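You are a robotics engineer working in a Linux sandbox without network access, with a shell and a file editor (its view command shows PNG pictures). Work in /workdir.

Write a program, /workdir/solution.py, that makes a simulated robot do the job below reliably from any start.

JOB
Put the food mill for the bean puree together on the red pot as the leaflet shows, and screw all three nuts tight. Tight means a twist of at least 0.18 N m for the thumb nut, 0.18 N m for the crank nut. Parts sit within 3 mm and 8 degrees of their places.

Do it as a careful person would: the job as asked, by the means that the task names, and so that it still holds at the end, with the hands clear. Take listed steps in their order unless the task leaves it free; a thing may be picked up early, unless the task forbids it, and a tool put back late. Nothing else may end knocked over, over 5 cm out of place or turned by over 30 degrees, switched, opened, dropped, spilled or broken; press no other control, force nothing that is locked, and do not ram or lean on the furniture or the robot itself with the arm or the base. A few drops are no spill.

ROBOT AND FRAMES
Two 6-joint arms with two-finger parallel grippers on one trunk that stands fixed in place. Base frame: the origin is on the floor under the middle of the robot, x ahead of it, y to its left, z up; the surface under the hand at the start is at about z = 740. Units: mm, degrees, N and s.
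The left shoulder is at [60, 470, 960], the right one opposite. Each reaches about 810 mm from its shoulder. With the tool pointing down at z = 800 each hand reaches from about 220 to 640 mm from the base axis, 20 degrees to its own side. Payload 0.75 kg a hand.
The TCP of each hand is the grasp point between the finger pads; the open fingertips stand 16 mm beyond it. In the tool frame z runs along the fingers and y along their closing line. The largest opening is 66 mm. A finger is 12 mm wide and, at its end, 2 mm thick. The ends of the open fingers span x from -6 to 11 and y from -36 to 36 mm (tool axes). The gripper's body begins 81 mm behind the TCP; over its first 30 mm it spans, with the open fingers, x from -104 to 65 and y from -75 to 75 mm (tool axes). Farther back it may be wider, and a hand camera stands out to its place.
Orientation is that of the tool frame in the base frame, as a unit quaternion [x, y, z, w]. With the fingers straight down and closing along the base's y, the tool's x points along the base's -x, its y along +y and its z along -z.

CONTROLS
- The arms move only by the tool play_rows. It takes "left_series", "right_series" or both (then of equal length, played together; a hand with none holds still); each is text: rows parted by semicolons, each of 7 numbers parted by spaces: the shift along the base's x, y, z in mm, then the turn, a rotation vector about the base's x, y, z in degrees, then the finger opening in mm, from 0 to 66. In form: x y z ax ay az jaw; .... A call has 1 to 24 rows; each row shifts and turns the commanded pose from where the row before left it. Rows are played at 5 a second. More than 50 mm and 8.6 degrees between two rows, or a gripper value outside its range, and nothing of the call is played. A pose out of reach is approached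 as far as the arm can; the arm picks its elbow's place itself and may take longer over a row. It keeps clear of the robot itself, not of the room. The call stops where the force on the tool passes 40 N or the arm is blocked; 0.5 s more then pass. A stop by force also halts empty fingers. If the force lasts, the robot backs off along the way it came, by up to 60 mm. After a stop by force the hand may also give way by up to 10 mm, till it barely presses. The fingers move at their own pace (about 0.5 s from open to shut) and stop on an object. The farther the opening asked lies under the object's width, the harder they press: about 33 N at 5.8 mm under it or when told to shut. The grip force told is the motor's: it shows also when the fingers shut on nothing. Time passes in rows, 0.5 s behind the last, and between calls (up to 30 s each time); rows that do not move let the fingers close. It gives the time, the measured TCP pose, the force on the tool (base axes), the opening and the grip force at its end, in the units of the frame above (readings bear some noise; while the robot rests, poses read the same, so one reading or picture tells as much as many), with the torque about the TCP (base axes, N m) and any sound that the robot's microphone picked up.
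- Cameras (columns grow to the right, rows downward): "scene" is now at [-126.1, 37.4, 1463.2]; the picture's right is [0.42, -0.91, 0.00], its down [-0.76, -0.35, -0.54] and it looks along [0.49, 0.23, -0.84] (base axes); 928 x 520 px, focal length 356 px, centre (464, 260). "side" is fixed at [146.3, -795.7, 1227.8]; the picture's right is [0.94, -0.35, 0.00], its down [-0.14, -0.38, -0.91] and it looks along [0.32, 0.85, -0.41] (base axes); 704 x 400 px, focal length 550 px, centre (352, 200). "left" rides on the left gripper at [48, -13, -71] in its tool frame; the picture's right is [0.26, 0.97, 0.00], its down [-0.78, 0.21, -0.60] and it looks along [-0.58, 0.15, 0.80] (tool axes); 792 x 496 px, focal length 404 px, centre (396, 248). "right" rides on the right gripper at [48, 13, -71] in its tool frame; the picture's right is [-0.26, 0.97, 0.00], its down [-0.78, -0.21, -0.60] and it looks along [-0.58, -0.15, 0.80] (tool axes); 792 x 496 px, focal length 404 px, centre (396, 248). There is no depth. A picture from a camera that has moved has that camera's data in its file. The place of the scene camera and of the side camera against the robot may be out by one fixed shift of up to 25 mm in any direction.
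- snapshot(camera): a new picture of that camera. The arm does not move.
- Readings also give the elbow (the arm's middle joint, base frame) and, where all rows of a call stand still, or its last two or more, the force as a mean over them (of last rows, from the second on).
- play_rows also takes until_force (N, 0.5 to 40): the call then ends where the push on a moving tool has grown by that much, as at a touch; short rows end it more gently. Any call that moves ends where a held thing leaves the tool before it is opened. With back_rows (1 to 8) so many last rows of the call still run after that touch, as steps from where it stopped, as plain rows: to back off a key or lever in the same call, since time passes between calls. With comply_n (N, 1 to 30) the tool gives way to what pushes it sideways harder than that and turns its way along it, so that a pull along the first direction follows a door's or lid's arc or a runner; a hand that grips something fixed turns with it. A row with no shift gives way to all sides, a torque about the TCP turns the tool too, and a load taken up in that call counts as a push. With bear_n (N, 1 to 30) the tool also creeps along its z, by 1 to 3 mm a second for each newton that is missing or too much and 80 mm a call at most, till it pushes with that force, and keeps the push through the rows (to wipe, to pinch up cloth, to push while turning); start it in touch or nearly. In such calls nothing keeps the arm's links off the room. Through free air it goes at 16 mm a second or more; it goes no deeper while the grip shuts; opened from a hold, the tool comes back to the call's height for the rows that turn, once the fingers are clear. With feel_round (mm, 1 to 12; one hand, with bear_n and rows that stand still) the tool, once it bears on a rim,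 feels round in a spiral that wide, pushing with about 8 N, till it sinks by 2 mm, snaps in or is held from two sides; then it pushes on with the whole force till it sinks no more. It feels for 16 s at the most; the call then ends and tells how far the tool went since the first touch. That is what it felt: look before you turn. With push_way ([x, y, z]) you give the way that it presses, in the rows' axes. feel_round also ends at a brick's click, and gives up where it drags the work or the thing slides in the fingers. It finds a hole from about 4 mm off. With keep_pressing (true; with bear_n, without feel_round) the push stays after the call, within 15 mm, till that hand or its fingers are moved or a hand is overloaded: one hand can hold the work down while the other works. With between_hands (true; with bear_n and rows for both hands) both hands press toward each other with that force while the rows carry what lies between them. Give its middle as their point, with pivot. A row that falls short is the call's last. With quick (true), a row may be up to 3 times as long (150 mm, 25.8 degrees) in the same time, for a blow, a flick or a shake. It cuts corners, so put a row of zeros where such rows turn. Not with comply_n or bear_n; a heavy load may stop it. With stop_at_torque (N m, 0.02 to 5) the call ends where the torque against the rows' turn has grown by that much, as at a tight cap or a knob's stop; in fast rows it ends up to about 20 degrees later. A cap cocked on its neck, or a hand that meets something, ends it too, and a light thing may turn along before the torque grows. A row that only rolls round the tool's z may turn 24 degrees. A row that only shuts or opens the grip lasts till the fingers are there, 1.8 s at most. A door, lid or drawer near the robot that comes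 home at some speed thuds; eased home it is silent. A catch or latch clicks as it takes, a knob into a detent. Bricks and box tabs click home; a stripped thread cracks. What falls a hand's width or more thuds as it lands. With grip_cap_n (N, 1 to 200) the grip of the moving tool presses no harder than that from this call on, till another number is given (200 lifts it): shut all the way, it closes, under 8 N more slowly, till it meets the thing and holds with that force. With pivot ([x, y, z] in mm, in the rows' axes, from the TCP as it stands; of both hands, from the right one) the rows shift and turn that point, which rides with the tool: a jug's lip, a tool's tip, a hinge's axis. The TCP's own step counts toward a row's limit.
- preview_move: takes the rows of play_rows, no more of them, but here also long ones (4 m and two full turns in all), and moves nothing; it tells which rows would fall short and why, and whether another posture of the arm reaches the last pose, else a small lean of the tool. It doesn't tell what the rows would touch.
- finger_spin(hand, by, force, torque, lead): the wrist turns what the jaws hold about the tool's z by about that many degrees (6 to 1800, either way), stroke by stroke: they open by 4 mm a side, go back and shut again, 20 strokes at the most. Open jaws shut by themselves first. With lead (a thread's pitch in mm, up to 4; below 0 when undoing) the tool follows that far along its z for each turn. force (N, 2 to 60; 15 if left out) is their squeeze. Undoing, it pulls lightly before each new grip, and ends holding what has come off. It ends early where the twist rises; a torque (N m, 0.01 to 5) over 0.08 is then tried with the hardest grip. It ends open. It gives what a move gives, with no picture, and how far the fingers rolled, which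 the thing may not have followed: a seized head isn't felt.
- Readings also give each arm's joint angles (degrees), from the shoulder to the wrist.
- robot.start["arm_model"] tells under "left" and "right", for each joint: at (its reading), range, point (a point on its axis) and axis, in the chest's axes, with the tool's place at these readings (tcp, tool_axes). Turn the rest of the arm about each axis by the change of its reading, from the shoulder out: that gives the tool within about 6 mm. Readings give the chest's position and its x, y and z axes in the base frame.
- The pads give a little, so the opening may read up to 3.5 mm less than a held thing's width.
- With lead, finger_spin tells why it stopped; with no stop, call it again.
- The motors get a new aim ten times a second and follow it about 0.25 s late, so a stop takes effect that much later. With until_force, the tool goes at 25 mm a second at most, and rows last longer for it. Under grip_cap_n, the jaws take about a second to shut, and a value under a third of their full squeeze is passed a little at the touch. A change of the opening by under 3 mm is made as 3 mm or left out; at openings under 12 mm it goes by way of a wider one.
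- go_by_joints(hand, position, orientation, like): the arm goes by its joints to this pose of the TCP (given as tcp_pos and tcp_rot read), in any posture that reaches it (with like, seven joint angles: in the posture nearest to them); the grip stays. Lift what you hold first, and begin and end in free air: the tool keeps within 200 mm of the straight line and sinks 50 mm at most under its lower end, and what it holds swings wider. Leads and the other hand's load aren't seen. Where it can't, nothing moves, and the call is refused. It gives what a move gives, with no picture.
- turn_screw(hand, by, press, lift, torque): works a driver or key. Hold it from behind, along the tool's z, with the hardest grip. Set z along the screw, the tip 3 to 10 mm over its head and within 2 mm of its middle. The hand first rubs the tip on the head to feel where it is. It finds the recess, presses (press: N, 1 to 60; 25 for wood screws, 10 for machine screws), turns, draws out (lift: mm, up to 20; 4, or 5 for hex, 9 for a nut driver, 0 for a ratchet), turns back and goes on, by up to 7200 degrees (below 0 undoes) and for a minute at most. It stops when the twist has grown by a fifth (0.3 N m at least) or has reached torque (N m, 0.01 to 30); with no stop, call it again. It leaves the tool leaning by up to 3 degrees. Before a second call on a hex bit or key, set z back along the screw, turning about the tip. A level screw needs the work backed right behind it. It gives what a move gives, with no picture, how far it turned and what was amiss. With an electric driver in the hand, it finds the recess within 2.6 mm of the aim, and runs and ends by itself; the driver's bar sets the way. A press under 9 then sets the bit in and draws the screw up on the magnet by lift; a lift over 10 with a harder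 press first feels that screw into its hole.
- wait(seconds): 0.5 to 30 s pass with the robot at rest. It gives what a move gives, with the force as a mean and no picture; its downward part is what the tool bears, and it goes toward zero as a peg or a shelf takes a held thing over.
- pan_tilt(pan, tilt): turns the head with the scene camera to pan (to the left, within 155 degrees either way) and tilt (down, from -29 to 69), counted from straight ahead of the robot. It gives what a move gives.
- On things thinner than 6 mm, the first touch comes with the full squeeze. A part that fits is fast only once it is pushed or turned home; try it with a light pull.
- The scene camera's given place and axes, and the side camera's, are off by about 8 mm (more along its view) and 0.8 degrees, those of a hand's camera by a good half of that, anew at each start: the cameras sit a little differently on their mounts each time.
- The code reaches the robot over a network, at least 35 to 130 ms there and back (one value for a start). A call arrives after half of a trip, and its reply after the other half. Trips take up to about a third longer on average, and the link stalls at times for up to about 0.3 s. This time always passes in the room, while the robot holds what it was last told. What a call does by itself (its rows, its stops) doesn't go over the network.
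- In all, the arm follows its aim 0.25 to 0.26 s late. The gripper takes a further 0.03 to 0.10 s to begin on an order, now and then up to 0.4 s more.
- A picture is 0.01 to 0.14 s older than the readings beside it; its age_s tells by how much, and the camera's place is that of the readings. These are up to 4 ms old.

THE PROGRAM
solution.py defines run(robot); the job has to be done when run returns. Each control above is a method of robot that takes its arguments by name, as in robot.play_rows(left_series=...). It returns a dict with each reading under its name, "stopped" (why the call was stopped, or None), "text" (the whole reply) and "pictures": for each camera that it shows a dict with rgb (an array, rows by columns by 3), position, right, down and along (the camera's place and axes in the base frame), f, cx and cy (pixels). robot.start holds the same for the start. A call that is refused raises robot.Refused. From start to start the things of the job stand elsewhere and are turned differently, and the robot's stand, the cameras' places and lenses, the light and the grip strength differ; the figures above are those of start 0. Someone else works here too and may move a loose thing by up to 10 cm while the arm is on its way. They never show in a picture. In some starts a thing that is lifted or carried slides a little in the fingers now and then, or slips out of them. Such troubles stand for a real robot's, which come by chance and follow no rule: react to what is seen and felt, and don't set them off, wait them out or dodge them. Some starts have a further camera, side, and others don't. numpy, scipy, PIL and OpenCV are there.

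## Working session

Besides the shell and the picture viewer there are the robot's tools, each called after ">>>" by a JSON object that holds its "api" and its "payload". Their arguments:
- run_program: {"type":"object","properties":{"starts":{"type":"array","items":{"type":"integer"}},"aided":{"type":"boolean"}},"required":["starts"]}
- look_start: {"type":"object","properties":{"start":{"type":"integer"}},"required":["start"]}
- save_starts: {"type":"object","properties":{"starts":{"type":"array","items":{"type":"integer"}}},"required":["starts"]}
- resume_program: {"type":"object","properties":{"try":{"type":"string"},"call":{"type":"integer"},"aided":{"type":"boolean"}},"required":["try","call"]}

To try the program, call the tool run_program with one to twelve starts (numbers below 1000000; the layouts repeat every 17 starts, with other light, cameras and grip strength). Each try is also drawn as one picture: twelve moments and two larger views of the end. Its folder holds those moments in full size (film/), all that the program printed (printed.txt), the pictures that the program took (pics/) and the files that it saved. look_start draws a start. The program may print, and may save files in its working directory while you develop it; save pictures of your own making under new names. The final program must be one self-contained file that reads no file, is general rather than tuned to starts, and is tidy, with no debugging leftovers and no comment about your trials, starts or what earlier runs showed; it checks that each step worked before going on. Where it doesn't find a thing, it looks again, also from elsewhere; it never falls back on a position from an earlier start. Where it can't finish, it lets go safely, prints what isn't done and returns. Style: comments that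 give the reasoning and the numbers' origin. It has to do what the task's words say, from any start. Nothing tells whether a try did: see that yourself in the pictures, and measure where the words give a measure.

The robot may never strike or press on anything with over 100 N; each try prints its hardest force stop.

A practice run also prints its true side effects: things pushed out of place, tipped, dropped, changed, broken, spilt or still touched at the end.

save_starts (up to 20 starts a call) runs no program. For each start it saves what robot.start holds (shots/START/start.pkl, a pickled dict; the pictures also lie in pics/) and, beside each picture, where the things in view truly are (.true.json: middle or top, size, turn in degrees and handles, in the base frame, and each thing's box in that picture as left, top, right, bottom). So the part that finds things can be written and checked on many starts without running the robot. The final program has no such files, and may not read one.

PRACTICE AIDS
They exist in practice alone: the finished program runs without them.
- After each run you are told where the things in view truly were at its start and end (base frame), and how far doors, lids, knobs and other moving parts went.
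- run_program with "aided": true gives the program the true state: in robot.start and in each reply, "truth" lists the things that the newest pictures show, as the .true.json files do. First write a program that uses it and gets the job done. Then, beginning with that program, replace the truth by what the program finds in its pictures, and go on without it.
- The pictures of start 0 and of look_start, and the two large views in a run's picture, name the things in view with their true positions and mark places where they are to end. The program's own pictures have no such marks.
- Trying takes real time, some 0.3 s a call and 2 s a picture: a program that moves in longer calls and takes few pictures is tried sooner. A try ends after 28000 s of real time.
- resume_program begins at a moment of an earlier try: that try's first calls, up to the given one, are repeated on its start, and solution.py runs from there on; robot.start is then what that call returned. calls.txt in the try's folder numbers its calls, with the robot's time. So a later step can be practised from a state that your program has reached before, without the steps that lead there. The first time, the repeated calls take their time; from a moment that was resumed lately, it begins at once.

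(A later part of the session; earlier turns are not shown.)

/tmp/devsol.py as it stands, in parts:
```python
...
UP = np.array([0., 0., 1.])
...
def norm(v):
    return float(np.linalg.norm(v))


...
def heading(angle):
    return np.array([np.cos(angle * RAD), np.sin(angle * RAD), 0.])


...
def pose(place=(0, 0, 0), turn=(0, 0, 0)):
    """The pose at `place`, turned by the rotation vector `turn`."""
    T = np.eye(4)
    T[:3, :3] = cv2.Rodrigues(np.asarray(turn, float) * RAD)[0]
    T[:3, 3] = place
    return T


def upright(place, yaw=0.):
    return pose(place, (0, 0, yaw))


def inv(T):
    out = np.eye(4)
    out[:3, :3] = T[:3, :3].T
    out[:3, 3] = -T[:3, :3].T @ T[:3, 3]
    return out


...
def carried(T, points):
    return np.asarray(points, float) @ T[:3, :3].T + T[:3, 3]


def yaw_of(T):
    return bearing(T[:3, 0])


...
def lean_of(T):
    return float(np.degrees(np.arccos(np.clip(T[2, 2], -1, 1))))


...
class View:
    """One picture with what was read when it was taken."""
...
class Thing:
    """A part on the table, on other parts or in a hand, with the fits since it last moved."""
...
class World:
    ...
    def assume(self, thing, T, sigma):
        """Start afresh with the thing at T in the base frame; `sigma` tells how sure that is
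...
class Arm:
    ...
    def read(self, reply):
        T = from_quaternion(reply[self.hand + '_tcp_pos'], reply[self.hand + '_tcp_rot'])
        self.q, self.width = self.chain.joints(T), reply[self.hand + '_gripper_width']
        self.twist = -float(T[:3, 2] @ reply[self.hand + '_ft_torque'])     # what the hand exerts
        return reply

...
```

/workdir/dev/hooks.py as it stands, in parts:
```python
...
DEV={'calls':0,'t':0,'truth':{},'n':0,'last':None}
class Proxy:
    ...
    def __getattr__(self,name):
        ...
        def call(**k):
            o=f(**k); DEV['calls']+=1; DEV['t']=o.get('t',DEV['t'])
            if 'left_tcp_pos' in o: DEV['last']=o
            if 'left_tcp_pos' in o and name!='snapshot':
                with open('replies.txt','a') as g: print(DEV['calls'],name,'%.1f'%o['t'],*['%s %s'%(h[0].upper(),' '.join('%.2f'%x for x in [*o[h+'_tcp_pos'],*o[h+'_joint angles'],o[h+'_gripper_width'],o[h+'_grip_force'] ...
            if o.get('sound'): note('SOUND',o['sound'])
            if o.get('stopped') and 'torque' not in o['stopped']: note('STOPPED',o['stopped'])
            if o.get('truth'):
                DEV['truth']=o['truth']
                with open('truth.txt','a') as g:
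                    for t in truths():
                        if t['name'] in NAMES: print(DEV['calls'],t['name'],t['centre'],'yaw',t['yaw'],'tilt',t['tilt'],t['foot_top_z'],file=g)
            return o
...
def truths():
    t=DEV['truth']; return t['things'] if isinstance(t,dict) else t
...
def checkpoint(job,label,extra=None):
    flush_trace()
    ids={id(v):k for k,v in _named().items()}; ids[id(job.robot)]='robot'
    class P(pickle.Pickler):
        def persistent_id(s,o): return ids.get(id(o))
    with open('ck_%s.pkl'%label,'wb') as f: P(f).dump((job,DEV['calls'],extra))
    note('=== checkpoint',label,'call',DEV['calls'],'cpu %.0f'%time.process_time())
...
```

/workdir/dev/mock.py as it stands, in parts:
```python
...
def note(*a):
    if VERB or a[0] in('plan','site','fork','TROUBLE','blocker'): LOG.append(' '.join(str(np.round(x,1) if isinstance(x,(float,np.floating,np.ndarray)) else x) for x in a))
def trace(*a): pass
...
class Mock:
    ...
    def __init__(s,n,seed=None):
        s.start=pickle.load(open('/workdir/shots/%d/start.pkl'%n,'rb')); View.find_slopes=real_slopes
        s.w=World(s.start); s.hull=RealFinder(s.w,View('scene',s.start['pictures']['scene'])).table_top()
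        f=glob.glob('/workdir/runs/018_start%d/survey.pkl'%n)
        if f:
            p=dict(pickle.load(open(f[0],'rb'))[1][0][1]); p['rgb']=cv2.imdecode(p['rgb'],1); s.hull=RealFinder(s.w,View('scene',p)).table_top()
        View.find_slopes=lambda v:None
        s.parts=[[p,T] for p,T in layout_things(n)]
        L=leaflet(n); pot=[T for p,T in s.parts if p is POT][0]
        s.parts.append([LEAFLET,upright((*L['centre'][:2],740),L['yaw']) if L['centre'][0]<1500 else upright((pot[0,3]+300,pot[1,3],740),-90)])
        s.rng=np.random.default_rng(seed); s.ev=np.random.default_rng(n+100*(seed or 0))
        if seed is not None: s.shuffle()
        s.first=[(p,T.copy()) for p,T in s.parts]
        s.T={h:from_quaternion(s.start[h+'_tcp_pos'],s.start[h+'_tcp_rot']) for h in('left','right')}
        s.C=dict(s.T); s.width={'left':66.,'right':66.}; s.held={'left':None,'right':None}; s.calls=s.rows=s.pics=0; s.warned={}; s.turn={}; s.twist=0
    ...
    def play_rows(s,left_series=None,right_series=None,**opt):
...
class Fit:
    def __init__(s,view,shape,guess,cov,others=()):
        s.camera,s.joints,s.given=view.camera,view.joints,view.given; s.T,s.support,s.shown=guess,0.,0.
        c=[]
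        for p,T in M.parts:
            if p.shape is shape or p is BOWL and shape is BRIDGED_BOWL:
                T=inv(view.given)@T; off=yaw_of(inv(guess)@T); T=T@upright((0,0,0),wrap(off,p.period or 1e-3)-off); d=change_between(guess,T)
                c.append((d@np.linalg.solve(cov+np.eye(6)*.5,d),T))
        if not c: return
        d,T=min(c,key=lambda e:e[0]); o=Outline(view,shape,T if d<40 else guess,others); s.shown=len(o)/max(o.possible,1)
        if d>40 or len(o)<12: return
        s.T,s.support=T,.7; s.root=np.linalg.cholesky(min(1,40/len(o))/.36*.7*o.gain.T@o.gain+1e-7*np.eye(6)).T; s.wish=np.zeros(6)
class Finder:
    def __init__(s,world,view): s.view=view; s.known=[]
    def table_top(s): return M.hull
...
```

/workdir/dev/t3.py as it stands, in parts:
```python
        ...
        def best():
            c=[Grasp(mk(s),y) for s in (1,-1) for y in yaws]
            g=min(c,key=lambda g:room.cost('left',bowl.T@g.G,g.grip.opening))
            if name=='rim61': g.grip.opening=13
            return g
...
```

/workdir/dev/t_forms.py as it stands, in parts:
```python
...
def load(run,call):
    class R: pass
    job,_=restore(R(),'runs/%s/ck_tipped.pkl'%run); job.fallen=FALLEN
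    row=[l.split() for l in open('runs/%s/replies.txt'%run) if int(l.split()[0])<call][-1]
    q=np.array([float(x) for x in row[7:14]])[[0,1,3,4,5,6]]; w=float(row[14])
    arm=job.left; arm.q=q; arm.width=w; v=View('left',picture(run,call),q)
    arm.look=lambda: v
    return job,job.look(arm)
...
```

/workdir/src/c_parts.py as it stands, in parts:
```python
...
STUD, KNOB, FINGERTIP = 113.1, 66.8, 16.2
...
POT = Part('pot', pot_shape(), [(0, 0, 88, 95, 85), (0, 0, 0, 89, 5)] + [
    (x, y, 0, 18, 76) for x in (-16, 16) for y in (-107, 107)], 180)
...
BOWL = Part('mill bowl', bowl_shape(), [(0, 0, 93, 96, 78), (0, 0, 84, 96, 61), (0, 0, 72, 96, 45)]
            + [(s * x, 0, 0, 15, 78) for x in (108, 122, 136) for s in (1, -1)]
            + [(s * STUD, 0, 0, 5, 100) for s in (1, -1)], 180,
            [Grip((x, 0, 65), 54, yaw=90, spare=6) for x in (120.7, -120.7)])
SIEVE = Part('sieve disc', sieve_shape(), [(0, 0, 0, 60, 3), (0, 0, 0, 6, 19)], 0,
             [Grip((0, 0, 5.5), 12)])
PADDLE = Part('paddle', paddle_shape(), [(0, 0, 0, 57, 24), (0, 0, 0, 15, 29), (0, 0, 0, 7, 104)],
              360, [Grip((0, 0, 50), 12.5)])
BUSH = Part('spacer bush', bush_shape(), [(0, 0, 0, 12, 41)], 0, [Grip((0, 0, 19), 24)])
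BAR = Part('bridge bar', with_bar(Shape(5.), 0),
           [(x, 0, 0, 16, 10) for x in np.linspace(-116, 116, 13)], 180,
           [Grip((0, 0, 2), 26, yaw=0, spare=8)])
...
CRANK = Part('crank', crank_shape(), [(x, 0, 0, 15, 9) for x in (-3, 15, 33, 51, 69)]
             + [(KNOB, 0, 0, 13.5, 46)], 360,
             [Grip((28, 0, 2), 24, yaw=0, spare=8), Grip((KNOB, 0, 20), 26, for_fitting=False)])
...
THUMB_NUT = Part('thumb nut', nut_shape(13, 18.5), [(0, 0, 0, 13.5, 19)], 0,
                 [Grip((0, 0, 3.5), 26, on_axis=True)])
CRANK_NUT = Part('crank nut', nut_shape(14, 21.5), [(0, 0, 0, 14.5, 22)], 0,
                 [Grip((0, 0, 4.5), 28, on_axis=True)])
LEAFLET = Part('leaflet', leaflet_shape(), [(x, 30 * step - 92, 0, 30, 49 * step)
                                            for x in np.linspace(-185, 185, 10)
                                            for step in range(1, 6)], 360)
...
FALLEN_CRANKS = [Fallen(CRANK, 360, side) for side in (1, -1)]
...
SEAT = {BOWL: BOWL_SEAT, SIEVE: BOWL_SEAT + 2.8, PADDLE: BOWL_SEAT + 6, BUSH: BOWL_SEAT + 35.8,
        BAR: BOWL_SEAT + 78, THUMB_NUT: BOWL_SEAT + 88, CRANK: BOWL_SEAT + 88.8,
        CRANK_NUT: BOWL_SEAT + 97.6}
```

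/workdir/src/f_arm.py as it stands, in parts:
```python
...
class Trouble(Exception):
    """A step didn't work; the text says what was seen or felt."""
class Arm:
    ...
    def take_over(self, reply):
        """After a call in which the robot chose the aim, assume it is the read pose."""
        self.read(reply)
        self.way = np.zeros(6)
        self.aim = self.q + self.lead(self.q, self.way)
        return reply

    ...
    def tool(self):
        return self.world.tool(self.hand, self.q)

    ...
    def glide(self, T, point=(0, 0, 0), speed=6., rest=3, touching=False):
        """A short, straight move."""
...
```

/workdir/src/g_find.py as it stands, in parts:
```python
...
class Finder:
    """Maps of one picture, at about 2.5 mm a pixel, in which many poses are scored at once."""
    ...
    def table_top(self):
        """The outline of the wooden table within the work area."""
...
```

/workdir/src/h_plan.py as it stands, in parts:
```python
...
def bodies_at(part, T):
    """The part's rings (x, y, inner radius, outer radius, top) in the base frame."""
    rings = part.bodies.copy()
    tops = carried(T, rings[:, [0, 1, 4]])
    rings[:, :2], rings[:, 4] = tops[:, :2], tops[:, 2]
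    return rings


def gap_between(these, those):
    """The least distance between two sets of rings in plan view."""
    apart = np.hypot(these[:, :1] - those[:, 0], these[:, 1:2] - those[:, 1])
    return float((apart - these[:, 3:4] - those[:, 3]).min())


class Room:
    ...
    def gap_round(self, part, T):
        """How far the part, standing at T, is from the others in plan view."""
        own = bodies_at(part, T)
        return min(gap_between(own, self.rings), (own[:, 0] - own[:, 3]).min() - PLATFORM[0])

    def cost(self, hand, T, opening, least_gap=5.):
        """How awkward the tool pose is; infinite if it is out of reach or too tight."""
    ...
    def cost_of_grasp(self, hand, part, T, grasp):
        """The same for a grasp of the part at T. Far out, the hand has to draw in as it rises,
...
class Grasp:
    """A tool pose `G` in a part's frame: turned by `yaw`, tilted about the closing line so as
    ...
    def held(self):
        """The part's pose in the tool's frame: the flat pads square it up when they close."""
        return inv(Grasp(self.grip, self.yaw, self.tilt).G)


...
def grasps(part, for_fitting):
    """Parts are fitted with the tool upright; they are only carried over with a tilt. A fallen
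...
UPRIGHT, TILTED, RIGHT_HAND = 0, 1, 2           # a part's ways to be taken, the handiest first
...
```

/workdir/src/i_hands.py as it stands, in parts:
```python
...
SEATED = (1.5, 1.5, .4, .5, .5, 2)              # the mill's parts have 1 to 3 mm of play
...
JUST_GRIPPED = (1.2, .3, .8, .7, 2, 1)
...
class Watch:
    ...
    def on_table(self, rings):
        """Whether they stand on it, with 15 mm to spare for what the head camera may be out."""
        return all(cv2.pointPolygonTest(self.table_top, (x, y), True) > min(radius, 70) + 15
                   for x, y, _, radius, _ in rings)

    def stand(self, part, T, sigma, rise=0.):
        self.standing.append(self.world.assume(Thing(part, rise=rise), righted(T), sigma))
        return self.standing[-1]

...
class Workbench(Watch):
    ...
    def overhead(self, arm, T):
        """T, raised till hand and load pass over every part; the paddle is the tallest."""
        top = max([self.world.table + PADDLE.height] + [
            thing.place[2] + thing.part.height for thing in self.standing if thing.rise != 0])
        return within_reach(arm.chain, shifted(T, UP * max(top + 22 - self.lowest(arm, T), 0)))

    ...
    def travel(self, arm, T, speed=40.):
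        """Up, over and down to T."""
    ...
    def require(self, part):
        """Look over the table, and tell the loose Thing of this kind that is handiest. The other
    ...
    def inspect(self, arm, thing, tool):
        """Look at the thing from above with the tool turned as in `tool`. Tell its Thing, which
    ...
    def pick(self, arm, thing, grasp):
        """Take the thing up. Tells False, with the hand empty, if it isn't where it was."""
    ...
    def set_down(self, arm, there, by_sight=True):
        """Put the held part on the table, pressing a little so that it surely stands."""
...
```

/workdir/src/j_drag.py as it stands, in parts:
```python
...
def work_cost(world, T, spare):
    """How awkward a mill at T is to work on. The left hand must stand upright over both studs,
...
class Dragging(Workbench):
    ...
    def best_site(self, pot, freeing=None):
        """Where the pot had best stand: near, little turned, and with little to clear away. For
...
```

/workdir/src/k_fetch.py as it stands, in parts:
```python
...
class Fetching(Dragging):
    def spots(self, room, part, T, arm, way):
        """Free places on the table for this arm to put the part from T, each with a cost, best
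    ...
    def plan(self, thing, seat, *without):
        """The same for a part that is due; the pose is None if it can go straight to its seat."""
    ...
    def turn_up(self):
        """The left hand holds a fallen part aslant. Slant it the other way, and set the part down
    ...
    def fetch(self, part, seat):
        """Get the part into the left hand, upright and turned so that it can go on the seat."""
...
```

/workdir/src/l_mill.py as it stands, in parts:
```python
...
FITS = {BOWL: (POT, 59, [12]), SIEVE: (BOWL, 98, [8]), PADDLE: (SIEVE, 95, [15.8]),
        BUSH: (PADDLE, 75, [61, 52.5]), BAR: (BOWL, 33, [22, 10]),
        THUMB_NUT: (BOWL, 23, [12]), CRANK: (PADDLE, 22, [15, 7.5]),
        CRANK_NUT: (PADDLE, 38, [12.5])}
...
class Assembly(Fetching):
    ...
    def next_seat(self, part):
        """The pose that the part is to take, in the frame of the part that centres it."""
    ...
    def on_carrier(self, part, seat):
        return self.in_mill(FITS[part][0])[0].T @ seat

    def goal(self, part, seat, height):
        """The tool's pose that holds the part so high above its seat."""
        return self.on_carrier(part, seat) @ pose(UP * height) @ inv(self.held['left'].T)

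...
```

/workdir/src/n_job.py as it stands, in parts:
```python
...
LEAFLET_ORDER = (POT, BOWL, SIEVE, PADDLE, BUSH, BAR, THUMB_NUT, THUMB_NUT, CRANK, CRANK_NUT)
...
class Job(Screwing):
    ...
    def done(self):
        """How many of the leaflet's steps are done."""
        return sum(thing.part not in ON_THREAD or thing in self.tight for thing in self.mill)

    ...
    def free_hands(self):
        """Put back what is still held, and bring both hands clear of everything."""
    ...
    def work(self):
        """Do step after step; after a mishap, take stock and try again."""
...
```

```bash
cd /workdir && cat src/j_drag.py; cat > /tmp/p85.py <<'EOF'
exec(open('/workdir/dev/sim.py').read())
import time
def note(*a): print('   ',*[np.round(x,2) if isinstance(x,(float,np.floating,np.ndarray)) else x for x in a])
def trace(*a): pass
def pic(f):
    p=json.load(open(f[:-4]+'.json')); p['rgb']=cv2.imread(f)[...,::-1].copy(); return p
class R: pass
r=R(); r.start=pickle.load(open('/workdir/shots/85/start.pkl','rb')); job=Job(r)
view=View('scene',pic('/workdir/runs/036_start85/pics/654_scene.png')); job.head_view,job.table_top=view,Finder(job.world,view).table_top()
pot=job.stand(POT,upright((438,205,740),71),SEATED); job.mill=[pot]
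job.stand(LEAFLET,upright((722,85,740),-92),SEATED); job.stand(CRANK_NUT,upright((440,-90,740),0),SEATED)
for part,x in ((BOWL,0),(SIEVE,0),(PADDLE,0),(BUSH,0),(BAR,0),(THUMB_NUT,STUD),(THUMB_NUT,-STUD)):
    job.mill.append(job.stand(part,pot.T@pose((x,0,SEAT[part])),SEATED,SEAT[part]))
form=FALLEN_CRANKS[1]; t=job.stand(form,upright((398,70,740),-134),SEATED); t.inspected=True
seat=job.on_carrier(CRANK,job.next_seat(CRANK)); t0=time.time()
print('plan',job.plan(t,seat),time.time()-t0); p=job.plan(t,seat,*job.mill); print('without mill',p and (p[0].hand,p[1].yaw,p[1].tilt,p[2]),time.time()-t0)
site=job.best_site(pot,t); print(site[:3,3],yaw_of(site),work_cost(job.world,site,0),time.time()-t0)
job.standing.remove(t)
for form in FALLEN_CRANKS:
  for g in grasps(form,True):
    job.held['left']=job.world.assume(Thing(form,'left'),g.held,JUST_GRIPPED); job.left.width=24.; job.taken_from=t.T
    job.set_down=lambda arm,there,by_sight: print('set',there[:3,3],yaw_of(there),'tool z',(there@inv(job.held['left'].T))[:3,2],'tips',carried(there@inv(job.held['left'].T),(3,0,FINGERTIP))-there[:3,3], 'true lean', lean_of(there@inv(job.held['left'].T)@g.held@form.shape.T))
    print(form.side,g.yaw,g.tilt); job.turn_up()
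EOF
python /tmp/p85.py
```

```text
# ----------------------------------------------------------------------------------------
# Drawing the pot to where the hands can work on it. It is too heavy to lift, so it slides.
# ----------------------------------------------------------------------------------------

def work_cost(world, T, spare):
    """How awkward a mill at T is to work on. The left hand must stand upright over both studs,
    and the right one must reach the knob from the crank's side. `spare` mm are left in hand."""
    left, right = (world.chains[hand].shoulder for hand in ('left', 'right'))
    along = crank_side(world, T)
    stud = max(norm((T[:3, 3] + side * STUD * heading(along) - left)[:2]) for side in (1, -1))
    to_right = right - T[:3, 3] - KNOB * heading(along)
    knob, aside = norm(to_right[:2]), abs(wrap(bearing(to_right) - along))
    if stud > 562 - spare or knob > 748 - spare or aside > 55 - spare / 2:
        return np.inf
    return max(stud - 530, 0) / 6 + max(knob - 710, 0) / 8


def slide(A, B, count):
    """Poses on the way from A to B: the middle goes straight while the yaw turns evenly."""
    return [upright(A[:3, 3] + share * (B - A)[:3, 3],
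                    yaw_of(A) + share * wrap(yaw_of(B) - yaw_of(A)))
            for share in np.linspace(0, 1, count + 1)[1:]]


class Dragging(Workbench):
    IN_THE_WAY, SHUT_IN = 7., 6.                # costs, in which 30 mm of sliding count 1

    def hindrances(self, pot, site):
        """The rings that the pot sweeps on its way to the site and that the mill takes there,
        and what each other thing costs. It is in the way if the pot would meet it, and shut in
        if no hand could lift it from beside the mill."""
        def outline(T, other):                  # the bowl's handles pass over all but the tall
            tall = other.height > BOWL_SEAT + 55 and len(self.mill) > 1
            return mill_at(self.world, T) if tall else bodies_at(POT, T)

        way, mill, costs = slide(pot.T, site, 4), mill_at(self.world, site), {}
        for thing in self.standing:
            part, rings = thing.part, bodies_at(thing.part, thing.T)
            if thing is pot or thing in self.mill:
                continue
            now, *later = (gap_between(rings, outline(T, part)) for T in (pot.T, *way))
            met = min(later) < min(now - .1, 14)
            if part is LEAFLET:
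                met |= site is not pot.T and gap_between(rings, mill) < 14
                costs[thing] = np.inf if met else 0.
                continue
            beside = bodies_at(POT, site) if part is BOWL else mill         # the bowl goes first
            room = Room(self.world, self.loose(LEAFLET), [beside], spare=2.)
            gap = gap_between(rings, beside)
            costs[thing] = np.clip(40 - gap, 0, 45) / 15
            if met:
                costs[thing] = self.IN_THE_WAY
            elif gap < 8 or gap < 90 and not any(can_take(room, way, part, thing.T)
                                                 for way in (TILTED, RIGHT_HAND)):
                costs[thing] = self.SHUT_IN
        return np.vstack([mill] + [bodies_at(POT, T) for T in way]), costs

    def best_site(self, pot, freeing=None):
        """Where the pot had best stand: near, little turned, and with little to clear away. For
        `freeing` a thing that the mill shuts in, it need not be a place to work at."""
        sites, bare = [], Room(self.world, self.loose(LEAFLET))
        for place in grid((280, -60), (680, 460), 12.).reshape(-1, 3) + self.world.table * UP:
            far = norm(place - pot.place)
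            for turn in range(-75, 76, 15) if len(self.mill) < 2 else (0,):
                T = upright(place, yaw_of(pot.T) + turn)
                cost = work_cost(self.world, T, 12)
                if freeing:
                    gap = gap_between(bodies_at(freeing.part, freeing.T), mill_at(self.world, T))
                    cost = min(cost, 8) if gap > 20 and 20 < far < 130 else np.inf
                if cost < np.inf and self.on_table([(*place[:2], 0, 84, 0)]):
                    sites.append((cost + far / 30 + abs(turn) / 5, T))
        best, least = None, np.inf
        for cost, T in sorted(sites, key=lambda site: site[0]):
            if cost < least:
                costs = self.hindrances(pot, T)[1]
                cost += sum(costs.values()) if costs.get(freeing, 0) < self.SHUT_IN else np.inf
            if cost < least and self.drawing_grasp(*self.by_top(pot, T), bare):
                best, least = T, cost
        if best is None:
            raise Trouble('no better place is found for the pot')
        return best

    def by_top(self, pot, site):
        """What to take hold of in order to draw the pot to the site, and where that goes."""
        top = self.mill[1] if len(self.mill) > 1 else pot
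        return top, site @ inv(pot.T) @ top.T

    def drawing_grasp(self, thing, site, room, hold=None):
        """The pot or bowl trails the fingers, so they take its rim on the side that leads."""
        (grip, angles), shift = hold or HOLDS[thing.part], (site - thing.T)[:3, 3]
        best, least = None, np.inf
        for around in angles:
            for yaw in grip.yaws:
                grasp = Grasp(grip, yaw)
                grasp.G = upright((0, 0, 0), around) @ grasp.G
                astray = wrap(bearing(shift) - yaw_of(thing.T) - around - 90)
                cost = abs(astray) / 3 * ramp(norm(shift), 0, 10) + sum(
                    room.cost('left', T @ grasp.G, grip.opening)
                    for T in (thing.T, *slide(thing.T, site, 2)))
                rolls = [self.left.chain.joints(T @ grasp.G)[5] for T in (thing.T, site)]
                if cost < least and abs(rolls[1] - rolls[0]) < 150:
                    best, least = grasp, cost
        return best

    def drag(self, thing, site, hold=None):
        """Take hold of the pot, the bowl or the crank, and slide that to the site."""
        below = [other for other in self.mill if SEAT.get(other.part, 0) <= SEAT[BAR]]
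        arm, move = self.left, inv(thing.T) @ site
        grasp = self.drawing_grasp(thing, site, self.room(thing, *below), hold)
        if grasp is None:
            raise Trouble('no way is found to take hold of the %s' % thing.part.name)
        self.park(self.right)
        offset = self.close_in(arm, thing, grasp)
        if offset is None:
            return
        start, site, G = thing.T, thing.T @ move, grasp.G @ pose(offset)
        count = int(max(norm((site - start)[:3, 3]) / 5, abs(yaw_of(inv(start) @ site)))) + 1
        arm.follow([self.world.joints_for('left', T @ G) for T in slide(start, site, count)], 2,
                   touching=True)
        arm.haul(site @ G, within=.6)
        note('dragged', arm.error(site @ G))
        moved = righted(arm.tool @ inv(G)) @ inv(start)
        for rider in self.mill if thing.part is BOWL else [thing]:
            T = moved @ rider.T
            if rider.part is POT and rider is not thing:        # the bowl turns freely in it
                T = upright(T[:3, 3], yaw_of(rider.T))
            self.world.assume(rider, T, (8, 8, .2, .1, .1, 8))
        self.withdraw(arm, grasp.grip.opening + 6)

    def square_bowl(self, within):
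        """Screwing may drag the bowl round on the pot: turn it back."""
        pot, bowl = self.mill[:2]
        for _ in range(4):
            self.view_mill()
            askew = wrap(yaw_of(bowl.T) - yaw_of(pot.T), 180)
            note('bowl askew', askew)
            if abs(askew) < within:
                return
            self.drag(bowl, bowl.T @ upright((0, 0, 0), -askew))
        raise Trouble('the bowl stays askew on the pot')

    def centre_bowl(self, within):
        """The bowl has 2.7 mm of play in the pot, and the shaft nearly as much in the bowl. Keep
        these from adding up: bring the point between bowl and shaft on to the pot's axis."""
        pot, bowl, nut = self.mill[0], self.mill[1], self.mill[-1]
        for _ in range(3):
            off = ((bowl.place + nut.place) / 2 - pot.place) * (1, 1, 0)
            note('off centre', off, bowl.place - pot.place, nut.place - pot.place)
            if norm(off) < within:
                return
            self.drag(bowl, shifted(bowl.T, -off), BY_THE_BAR)
            self.view_mill()

    def square_crank(self, ahead, within):
        """Turn the crank till it is so many degrees ahead of the bar, and of the pot's handles'
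        cross line. It turns freely with the paddle, so it is looked for all round."""
        (paddle,), (crank,), (pot, bowl) = self.in_mill(PADDLE), self.in_mill(CRANK), self.mill[:2]
        for _ in range(6):
            view = self.view_mill()
            seen, others = self.world.seen_from(view, crank), self.covering(view, crank)
            T = crank.T @ inv(seen) @ best_yaw(view, CRANK.shape, seen, others, 180)
            self.world.assume(paddle, upright(paddle.place, yaw_of(T)), SEATED)
            if not self.measure(view, self.world.assume(crank, righted(T), SEATED)):
                raise Trouble('the crank is not seen on the shaft')
            askew = np.mean([wrap(yaw_of(crank.T) - crank_side(self.world, base.T) - ahead)
                             for base in (pot, bowl)])
            note('crank askew', askew)
            if abs(askew) < within:
                return
            self.drag(crank, crank.T @ upright((0, 0, 0), -np.clip(askew, -60, 60)))
        raise Trouble('the crank does not come to lie along the bar')
plan None 0.2017824649810791
without mill ('left', 0, -35.0, None) 0.2062084674835205
[496. 264. 740.] 71.0 inf 1.4542083740234375
1 0 -35.0
    turn up fallen crank 360 [310. 332. 740.] 120.0 4.61
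set [310. 332. 740.] 119.99999999999999 tool z [-0.5  -0.29 -0.82] tips [-37.86  55.28  24.53] true lean 20.00000000000001
1 180 35.0
    turn up fallen crank 360 [310. 332. 740.] 120.0 0.97
set [310. 332. 740.] 119.99999999999999 tool z [-0.5  -0.29 -0.82] tips [-38.59  54.86  26.83] true lean 20.000000000000032
-1 0 -35.0
    turn up fallen crank 360 [310. 332. 740.] 30.0 5.89
set [310. 332. 740.] 29.999999999999996 tool z [ 0.29 -0.5  -0.82] tips [60.43 28.94 24.53] true lean 20.00000000000001
-1 180 35.0
    turn up fallen crank 360 [310. 332. 740.] 30.0 3.13
set [310. 332. 740.] 29.999999999999996 tool z [ 0.29 -0.5  -0.82] tips [60.85 28.21 26.83] true lean 20.000000000000032
```

```bash
cd /workdir; for f in runs/02[5-9]*/notes.txt runs/03*/notes.txt; do d=$(dirname $f); n=${d##*start}; echo -n "$d L$((n%17)): "; grep -h "=== checkpoint [1-5]_" $f | awk '{printf "%s@%s(%s ", $5,$7,$2}'; echo; done | grep @ | sort -t L -k2 -n
```

```text
runs/027_start51 L0: 1_0@26(92s] 2_0@55(142s] 2_1@80(195s] 3_1@158(345s] 3_2@184(423s] 3_3@209(496s] 4_3@265(617s] 5_3@297(676s] 
runs/030_start68 L0: 1_0@25(102s] 2_0@56(156s] 3_0@134(315s] 4_0@193(455s] 5_0@228(521s] 
runs/026_start35 L1: 1_0@64(214s] 2_0@98(273s] 3_0@177(441s] 4_0@208(498s] 5_0@262(607s] 5_1@308(692s] 5_2@370(810s] 
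runs/027_start52 L1: 1_0@77(201s] 2_0@109(258s] 3_0@189(420s] 4_0@220(475s] 5_0@272(591s] 
runs/030_start69 L1: 1_0@49(155s] 2_0@81(213s] 3_0@163(388s] 4_0@195(448s] 5_0@273(656s] 
runs/027_start53 L2: 1_0@76(228s] 2_0@107(282s] 3_0@181(422s] 4_0@258(573s] 5_0@316(688s] 
runs/030_start70 L2: 1_0@76(257s] 2_0@111(320s] 3_0@199(493s] 4_0@276(649s] 5_0@330(772s] 
runs/026_start37 L3: 1_0@29(84s] 2_0@60(139s] 3_0@111(231s] 4_0@168(350s] 5_0@223(451s] 
runs/027_start54 L3: 1_0@28(81s] 2_0@59(136s] 3_0@112(234s] 4_0@165(344s] 5_0@217(440s] 
runs/030_start71 L3: 1_0@25(80s] 2_0@57(140s] 3_0@116(250s] 4_0@168(369s] 5_0@221(470s] 
runs/026_start38 L4: 1_0@53(142s] 2_0@85(201s] 3_0@173(394s] 4_0@249(559s] 5_0@304(675s] 5_1@359(781s] 
runs/030_start72 L4: 1_0@48(129s] 2_0@80(187s] 3_0@154(327s] 4_0@232(486s] 5_0@285(591s] 
runs/027_start56 L5: 1_0@79(210s] 2_0@111(268s] 2_1@181(439s] 3_1@236(542s] 4_1@314(685s] 5_1@348(745s] 
runs/030_start73 L5: 1_0@49(159s] 2_0@82(220s] 3_0@158(379s] 4_0@235(537s] 5_0@294(674s] 
runs/026_start40 L6: 1_0@29(95s] 2_0@59(151s] 3_0@112(248s] 4_0@171(359s] 5_0@227(464s] 
runs/030_start74 L6: 1_0@46(142s] 2_0@78(202s] 3_0@136(308s] 4_0@197(439s] 5_0@256(550s] 
runs/026_start41 L7: 1_0@26(112s] 2_0@61(175s] 3_0@136(322s] 4_0@213(493s] 5_0@267(597s] 
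runs/030_start75 L7: 1_0@27(108s] 2_0@58(164s] 3_0@136(311s] 3_1@159(362s] 4_1@216(474s] 5_1@270(577s] 
runs/027_start59 L8: 1_1@86(232s] 2_1@123(295s] 3_1@253(548s] 4_1@289(615s] 5_1@345(724s] 
runs/030_start76 L8: 1_0@49(150s] 2_0@82(211s] 3_0@183(429s] 4_0@239(538s] 5_0@268(591s] 
runs/027_start60 L9: 1_0@25(75s] 2_0@61(140s] 3_0@118(255s] 4_0@211(467s] 5_0@264(567s] 
runs/030_start77 L9: 1_0@55(146s] 2_0@84(199s] 3_0@137(307s] 4_0@190(407s] 5_0@246(513s] 
runs/027_start61 L10: 1_0@24(66s] 2_0@56(123s] 3_0@120(241s] 4_0@175(348s] 5_0@211(412s] 
runs/030_start78 L10: 1_0@23(72s] 2_0@52(127s] 3_0@104(224s] 4_0@181(385s] 5_0@215(449s] 
runs/026_start45 L11: 1_0@24(90s] 2_0@55(146s] 3_0@156(361s] 4_0@210(468s] 5_0@243(527s] 
runs/030_start79 L11: 1_0@26(100s] 2_0@60(165s] 3_0@166(394s] 4_0@224(511s] 5_0@257(572s] 
runs/027_start63 L12: 1_0@16(70s] 2_0@51(130s] 3_0@130(285s] 4_0@185(400s] 5_0@245(528s] 
runs/026_start47 L13: 1_0@50(138s] 2_0@82(196s] 3_0@136(301s] 4_0@194(417s] 5_0@228(481s] 
runs/026_start48 L14: 1_0@53(162s] 2_0@85(220s] 3_0@173(429s] 4_0@225(550s] 5_0@260(614s] 
runs/027_start66 L15: 1_0@24(74s] 1_1@48(117s] 2_1@81(174s] 3_1@144(287s] 4_1@201(397s] 5_1@259(535s] 
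runs/027_start50 L16: 1_0@30(78s] 2_0@63(134s] 3_0@138(274s] 4_0@218(426s] 5_0@250(480s] 
runs/027_start67 L16: 1_0@29(77s] 2_0@58(131s] 2_1@84(184s] 3_1@138(289s] 3_2@160(335s] 4_2@249(522s] 5_2@280(578s] 
```

```bash
cd /workdir && cat src/f_arm.py | sed -n 1,191p | grep -n "def \|Trouble" ; python - <<'EOF'
import pickle
plan={18:'tip',21:'tip',25:'tip',30:'tip',17:'drop',24:'drop',26:'drop',29:'drop',20:[('PADDLE',0),('BUSH',0)],23:[('BOWL',0),('SIEVE',0),('PADDLE',15)],27:[('SIEVE',65)],33:[('SIEVE',30)]}
keys={n:[round(x,1) for x in [*s['left_tcp_pos'],*s['right_tcp_pos']]] for n in plan for s in [pickle.load(open('shots/%d/start.pkl'%n,'rb'))]}
open('dev/t_fault.py','w').write('''

PLAN=%r
KEYS=%r
'''%(plan,keys)+r'''
class Enough(Exception): pass
def state(name): return [(t['centre'],t['tilt'],t['yaw']) for t in truths() if t['name']==name]
def drop(job,arm):
    held=job.held[arm.hand]
    r=job.robot.play_rows(**{arm.hand+'_series':';'.join(['0 0 0 0 0 0 66']*6)})
    arm.jaw=66.; arm.take_over(r); job.held[arm.hand]=None; job.suspects|={held.part.proper}
    note('DROPPED',held.part.name,arm.tool[:3,3])
class Faulty(Job):
    faults=[]; cap=360
    def survey(self):
        if DEV['calls']>self.cap: raise Enough()
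        return super().survey()
    def approach(self,part,rolls):
        seat=super().approach(part,rolls)
        if self.faults and globals()[self.faults[0][0]] is part:
            off=self.faults.pop(0)[1]
            if off: self.left.glide(self.goal(part,seat,FITS[part][1]+20)@pose((off,0,0)))
            drop(self,self.left); raise Trouble('fault')
        return seat
    def do_step(self,part):
        if self.done()>=self.last: raise Enough()
        return super().do_step(part)
def tip_crank(job,rng):
    arm=job.left
    for _ in range(3):
        thing=job.require(CRANK); room=job.room(thing)
        gs=[Grasp(CRANK.grips[1],y,t) for y in (90,270) for t in (35,-35)]
        cs=[room.cost_of_grasp('left',CRANK,thing.T,g) for g in gs]
        if min(cs)<np.inf: break
        job.fetch(CRANK,None); room=job.room(spare=3.)
        for _,spot in job.spots(room,CRANK,job.taken_from,arm,UPRIGHT)[:300]:
            ok=[T for T in (upright(spot,y) for y in range(0,360,30)) if room.gap_round(CRANK,T)>20 and room.cost('left',T@inv(job.held['left'].T),42)<15 and min(room.cost_of_grasp('left',CRANK,T,g) for g in gs)<30]
            if ok: break
        job.set_down(arm,ok[0])
    else: return note('cannot tip')
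    g=gs[int(np.argmin(cs))]
    thing=job.inspect(arm,thing,thing.T@Grasp(g.grip,g.yaw,0).G)
    if not thing or not job.pick(arm,thing,g): return note('no pick')
    held=job.held['left']
    rot=min((pose(UP*11.4,(s*70,0,0)) for s in (1,-1)),key=lambda R:(R@inv(held.T))[2,2])
    room=job.room(spare=3.); spots=job.spots(room,CRANK,job.taken_from,arm,UPRIGHT)[:500]
    for i in rng.permutation(len(spots)):
        there=upright(spots[i][1],rng.uniform(0,360))
        if room.cost('left',there@rot@inv(held.T),46)<20 and room.gap_round(CRANK,there)>45 and job.on_table(bodies_at(CRANK,there)): break
    job.held['left']=job.world.assume(Thing(CRANK,'left'),held.T@inv(rot),JUST_GRIPPED)
    job.set_down(arm,there,by_sight=False); job.standing.pop(); job.suspects={CRANK}
    note('TIPPED at',there[:2,3],yaw_of(there))
def drop_crank(job,rng):
    arm=job.left
    job.fetch(CRANK,None); held=job.held['left']; room=job.room(*job.mill); pot=job.mill[0]; best=None
    for _ in range(400):
        a=rng.uniform(0,360); p=pot.place+rng.uniform(150,175)*heading(a)
        T=upright(p,a+rng.choice([90,-90]))@pose((-33,0,0))
        if room.gap_round(CRANK,T)<25 or p[0]<270 or not job.on_table([(p[0],p[1],0,50,0)]) or gap_between(bodies_at(CRANK,T),bodies_at(BOWL,job.mill[1].T))<15: continue
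        G=job.overhead(arm,T@pose(UP*60,(rng.choice([50,-50]),0,0))@inv(held.T))
        c=job.room().cost('left',G,40)
        if c<np.inf and (best is None or c<best[0]): best=(c,G)
    job.travel(arm,best[1],speed=30.); drop(job,arm)
def recover(job):
    for _ in range(3):
        try:
            job.free_hands(); job.survey(); note('STATE',state('crank'))
            job.fetch(CRANK,None); job.set_down(job.left,job.taken_from); job.survey(); note('FETCHED',state('crank')); return
        except (Trouble,job.robot.Refused) as e: note('TROUBLE',e)
def main(robot):
    here=np.r_[robot.start['left_tcp_pos'],robot.start['right_tcp_pos']]
    n=min(KEYS,key=lambda n:norm(here-KEYS[n])); what=PLAN[n]; note('scenario',n,what)
    job=Faulty(robot); rng=np.random.default_rng(n)
    try:
        if what=='tip':
            for k in range(2):
                if DEV['calls']<170: tip_crank(job,rng); checkpoint(job,'tipped%d'%k); recover(job)
        elif what=='drop':
            job.last=2
            try: job.work()
            except Enough: pass
            for k in range(2):
                if DEV['calls']<190: drop_crank(job,rng); checkpoint(job,'dropped%d'%k); recover(job)
        else:
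            job.faults=list(what); job.last=LEAFLET_ORDER.index(globals()[what[-1][0]])+1
            job.work()
    except Enough: pass
    except (Trouble,robot.Refused) as e: note('TROUBLE outer',e)
    job.free_hands()
''')
EOF
python build.py dev/hooks.py dev/t_fault.py && Q=1 timeout 500 python dev/mock.py 3 2>&1 | tail -20
```

```text
7:class Trouble(Exception):
25:    def __init__(self, robot, world, hand):
30:    def read(self, reply):
36:    def take_over(self, reply):
44:    def tool(self):
47:    def band(self, q):
50:    def lead(self, q, way):
53:    def play(self, steps, **options):
63:                raise Trouble('the %s arm was stopped: %s' % (self.hand, reply['stopped']))
66:    def send(self, aims, rest):
76:    def follow(self, path, rest, touching=False):
93:    def relax(self, sink=0.):
99:    def swing(self, T, speed=40., rest=3):
117:    def toward(self, T, point):
133:    def glide(self, T, point=(0, 0, 0), speed=6., rest=3, touching=False):
144:    def error(self, T, point=(0, 0, 0)):
149:    def settle(self, T, point=(0, 0, 0), within=0.3, tries=6):
159:    def haul(self, T, within):
171:    def rolled(self):
175:    def roll(self, to, rate=23.5, **options):
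183:    def grip(self, opening, force=200):
189:    def look(self):
=== 3 calls 4 rows 38 pics 1 cpu 0
Traceback (most recent call last):
  File "/workdir/dev/../src/i_hands.py", line 271, in watch_table
    self.find_missing(view, self.complete_view)
    ~~~~~~~~~~~~~~~~~^^^^^^^^^^^^^^^^^^^^^^^^^^
  File "/workdir/dev/../src/i_hands.py", line 250, in find_missing
    finder = self.finder(view, before=before)
  File "/workdir/dev/../src/i_hands.py", line 185, in finder
    finder = Finder(self.world, view, before)
TypeError: Finder.__init__() takes 3 positional arguments but 4 were given
```

```bash
cd /workdir && sed -i 's/def __init__(s,world,view): s.view=view; s.known=\[\]/def __init__(s,world,view,before=None): s.view=view; s.known=[]/' dev/mock.py && cat > /tmp/T.py <<'EOF'
DEV={'calls':0}
truths=lambda:[]
exec(open('/workdir/dev/t_fault.py').read())
_main=main
def main(robot):
    return _main(robot)
EOF
sed -i "s/if VERB or a\[0\] in('plan',/if VERB or a[0] in('TROUBLE outer','DROPPED','TIPPED at','cannot tip','no pick','FETCHED','scenario','plan',/" dev/mock.py
(T=/tmp/T.py Q=1 timeout 400 python dev/mock.py 18 17 23 2>&1 | cut -c1-160 | tail -70) & (T=/tmp/T.py Q=1 timeout 400 python dev/mock.py 21 24 20 2>&1 | cut -c1-160 | tail -70) ; wait
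```

```text
=== 18 calls 79 rows 486 pics 21 cpu 4
scenario 18 tip
TIPPED at [338. 752.] 30.4
Traceback (most recent call last):
  File "/workdir/dev/../src/i_hands.py", line 230, in locate
    part, fit = self.which_way_up(view, part, fit)
                ~~~~~~~~~~~~~~~~~^^^^^^^^^^^^^^^^^
  File "/workdir/dev/../src/i_hands.py", line 210, in which_way_up
    return max(fits, key=lambda entry: entry[1].count * (entry[1].support - GOOD_FIT))
  File "/workdir/dev/../src/i_hands.py", line 210, in <lambda>
    return max(fits, key=lambda entry: entry[1].count * (entry[1].support - GOOD_FIT))
                                       ^^^^^^^^^^^^^^
AttributeError: 'Fit' object has no attribute 'count'

=== 17 calls 100 rows 628 pics 31 cpu 33
scenario 17 drop
site pot at [450. 134.] -87.0 to [448. 180.] -102.0 []
site pot at [448. 180.] -102.0 to [448. 180.] -102.0 []
DROPPED crank [570.  256.2 914.8]
Traceback (most recent call last):
  File "/workdir/dev/../src/i_hands.py", line 230, in locate
    part, fit = self.which_way_up(view, part, fit)
                ~~~~~~~~~~~~~~~~~^^^^^^^^^^^^^^^^^
  File "/workdir/dev/../src/i_hands.py", line 210, in which_way_up
    return max(fits, key=lambda entry: entry[1].count * (entry[1].support - GOOD_FIT))
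  File "/workdir/dev/../src/i_hands.py", line 210, in <lambda>
    return max(fits, key=lambda entry: entry[1].count * (entry[1].support - GOOD_FIT))
                                       ^^^^^^^^^^^^^^
AttributeError: 'Fit' object has no attribute 'count'

Trouble with the mill bowl: fault.
Trouble with the sieve disc: fault.
Trouble with the paddle: fault.
=== 23 calls 293 rows 1899 pics 99 cpu 21
scenario 23 [('BOWL', 0), ('SIEVE', 0), ('PADDLE', 15)]
site pot at [540. 115.] 0.0 to [460. 144.] 45.0 []
site pot at [460. 144.] 45.0 to [460. 144.] 45.0 []
DROPPED mill bowl [375.7  57.6 918.9]
TROUBLE fault
DROPPED sieve disc [461.1 142.9 901.2]
TROUBLE fault
DROPPED paddle [469.6 153.6 953.9]
TROUBLE fault
   !! paddle load near pot -137.0 (call 271)
   !! paddle load near mill bowl -138.0 (call 271)
   !! paddle load near sieve disc -102.0 (call 271)
=== 21 calls 32 rows 204 pics 8 cpu 1
scenario 21 tip
TIPPED at [408. 654.] -35.1
Traceback (most recent call last):
  File "/workdir/dev/../src/i_hands.py", line 230, in locate
    part, fit = self.which_way_up(view, part, fit)
                ~~~~~~~~~~~~~~~~~^^^^^^^^^^^^^^^^^
  File "/workdir/dev/../src/i_hands.py", line 210, in which_way_up
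    return max(fits, key=lambda entry: entry[1].count * (entry[1].support - GOOD_FIT))
  File "/workdir/dev/../src/i_hands.py", line 210, in <lambda>
    return max(fits, key=lambda entry: entry[1].count * (entry[1].support - GOOD_FIT))
                                       ^^^^^^^^^^^^^^
AttributeError: 'Fit' object has no attribute 'count'

=== 24 calls 102 rows 658 pics 30 cpu 93
scenario 24 drop
site pot at [422.  83.] -88.0 to [436. 132.] -118.0 []
site pot at [436. 132.] -118.0 to [436. 132.] -118.0 []
DROPPED crank [553.7 237.4 914.8]
Traceback (most recent call last):
  File "/workdir/dev/../src/i_hands.py", line 230, in locate
    part, fit = self.which_way_up(view, part, fit)
                ~~~~~~~~~~~~~~~~~^^^^^^^^^^^^^^^^^
  File "/workdir/dev/../src/i_hands.py", line 210, in which_way_up
    return max(fits, key=lambda entry: entry[1].count * (entry[1].support - GOOD_FIT))
  File "/workdir/dev/../src/i_hands.py", line 210, in <lambda>
    return max(fits, key=lambda entry: entry[1].count * (entry[1].support - GOOD_FIT))
                                       ^^^^^^^^^^^^^^
AttributeError: 'Fit' object has no attribute 'count'

Trouble with the paddle: fault.
Trouble with the spacer bush: fault.
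=== 20 calls 317 rows 2003 pics 106 cpu 34
scenario 20 [('PADDLE', 0), ('BUSH', 0)]
site pot at [519. 189.] -84.0 to [472. 192.] -114.0 []
site pot at [472. 192.] -114.0 to [472. 192.] -114.0 []
DROPPED paddle [473.5 192.2 945.9]
TROUBLE fault
DROPPED spacer bush [473.2 191.1 924.7]
TROUBLE fault
```

```bash
cd /workdir && sed -i 's/job.taken_from,arm,UPRIGHT)\[:500\]/job.taken_from,arm,UPRIGHT); spots=[s for s in spots if s[1][1]<560][:500]/' dev/t_fault.py && sed -i 's/s.T,s.support,s.shown=guess,0.,0./s.T,s.support,s.shown,s.count=guess,0.,0.,50/' dev/mock.py && python build.py dev/hooks.py dev/t_fault.py && T=/tmp/T.py Q=1 timeout 200 python dev/mock.py 21 2>&1 | cut -c1-160 | tail
```

```text
=== 21 calls 103 rows 615 pics 26 cpu 3
scenario 21 tip
TIPPED at [296. -18.] 13.4
FETCHED []
TIPPED at [352. 136.] 122.9
FETCHED []
```

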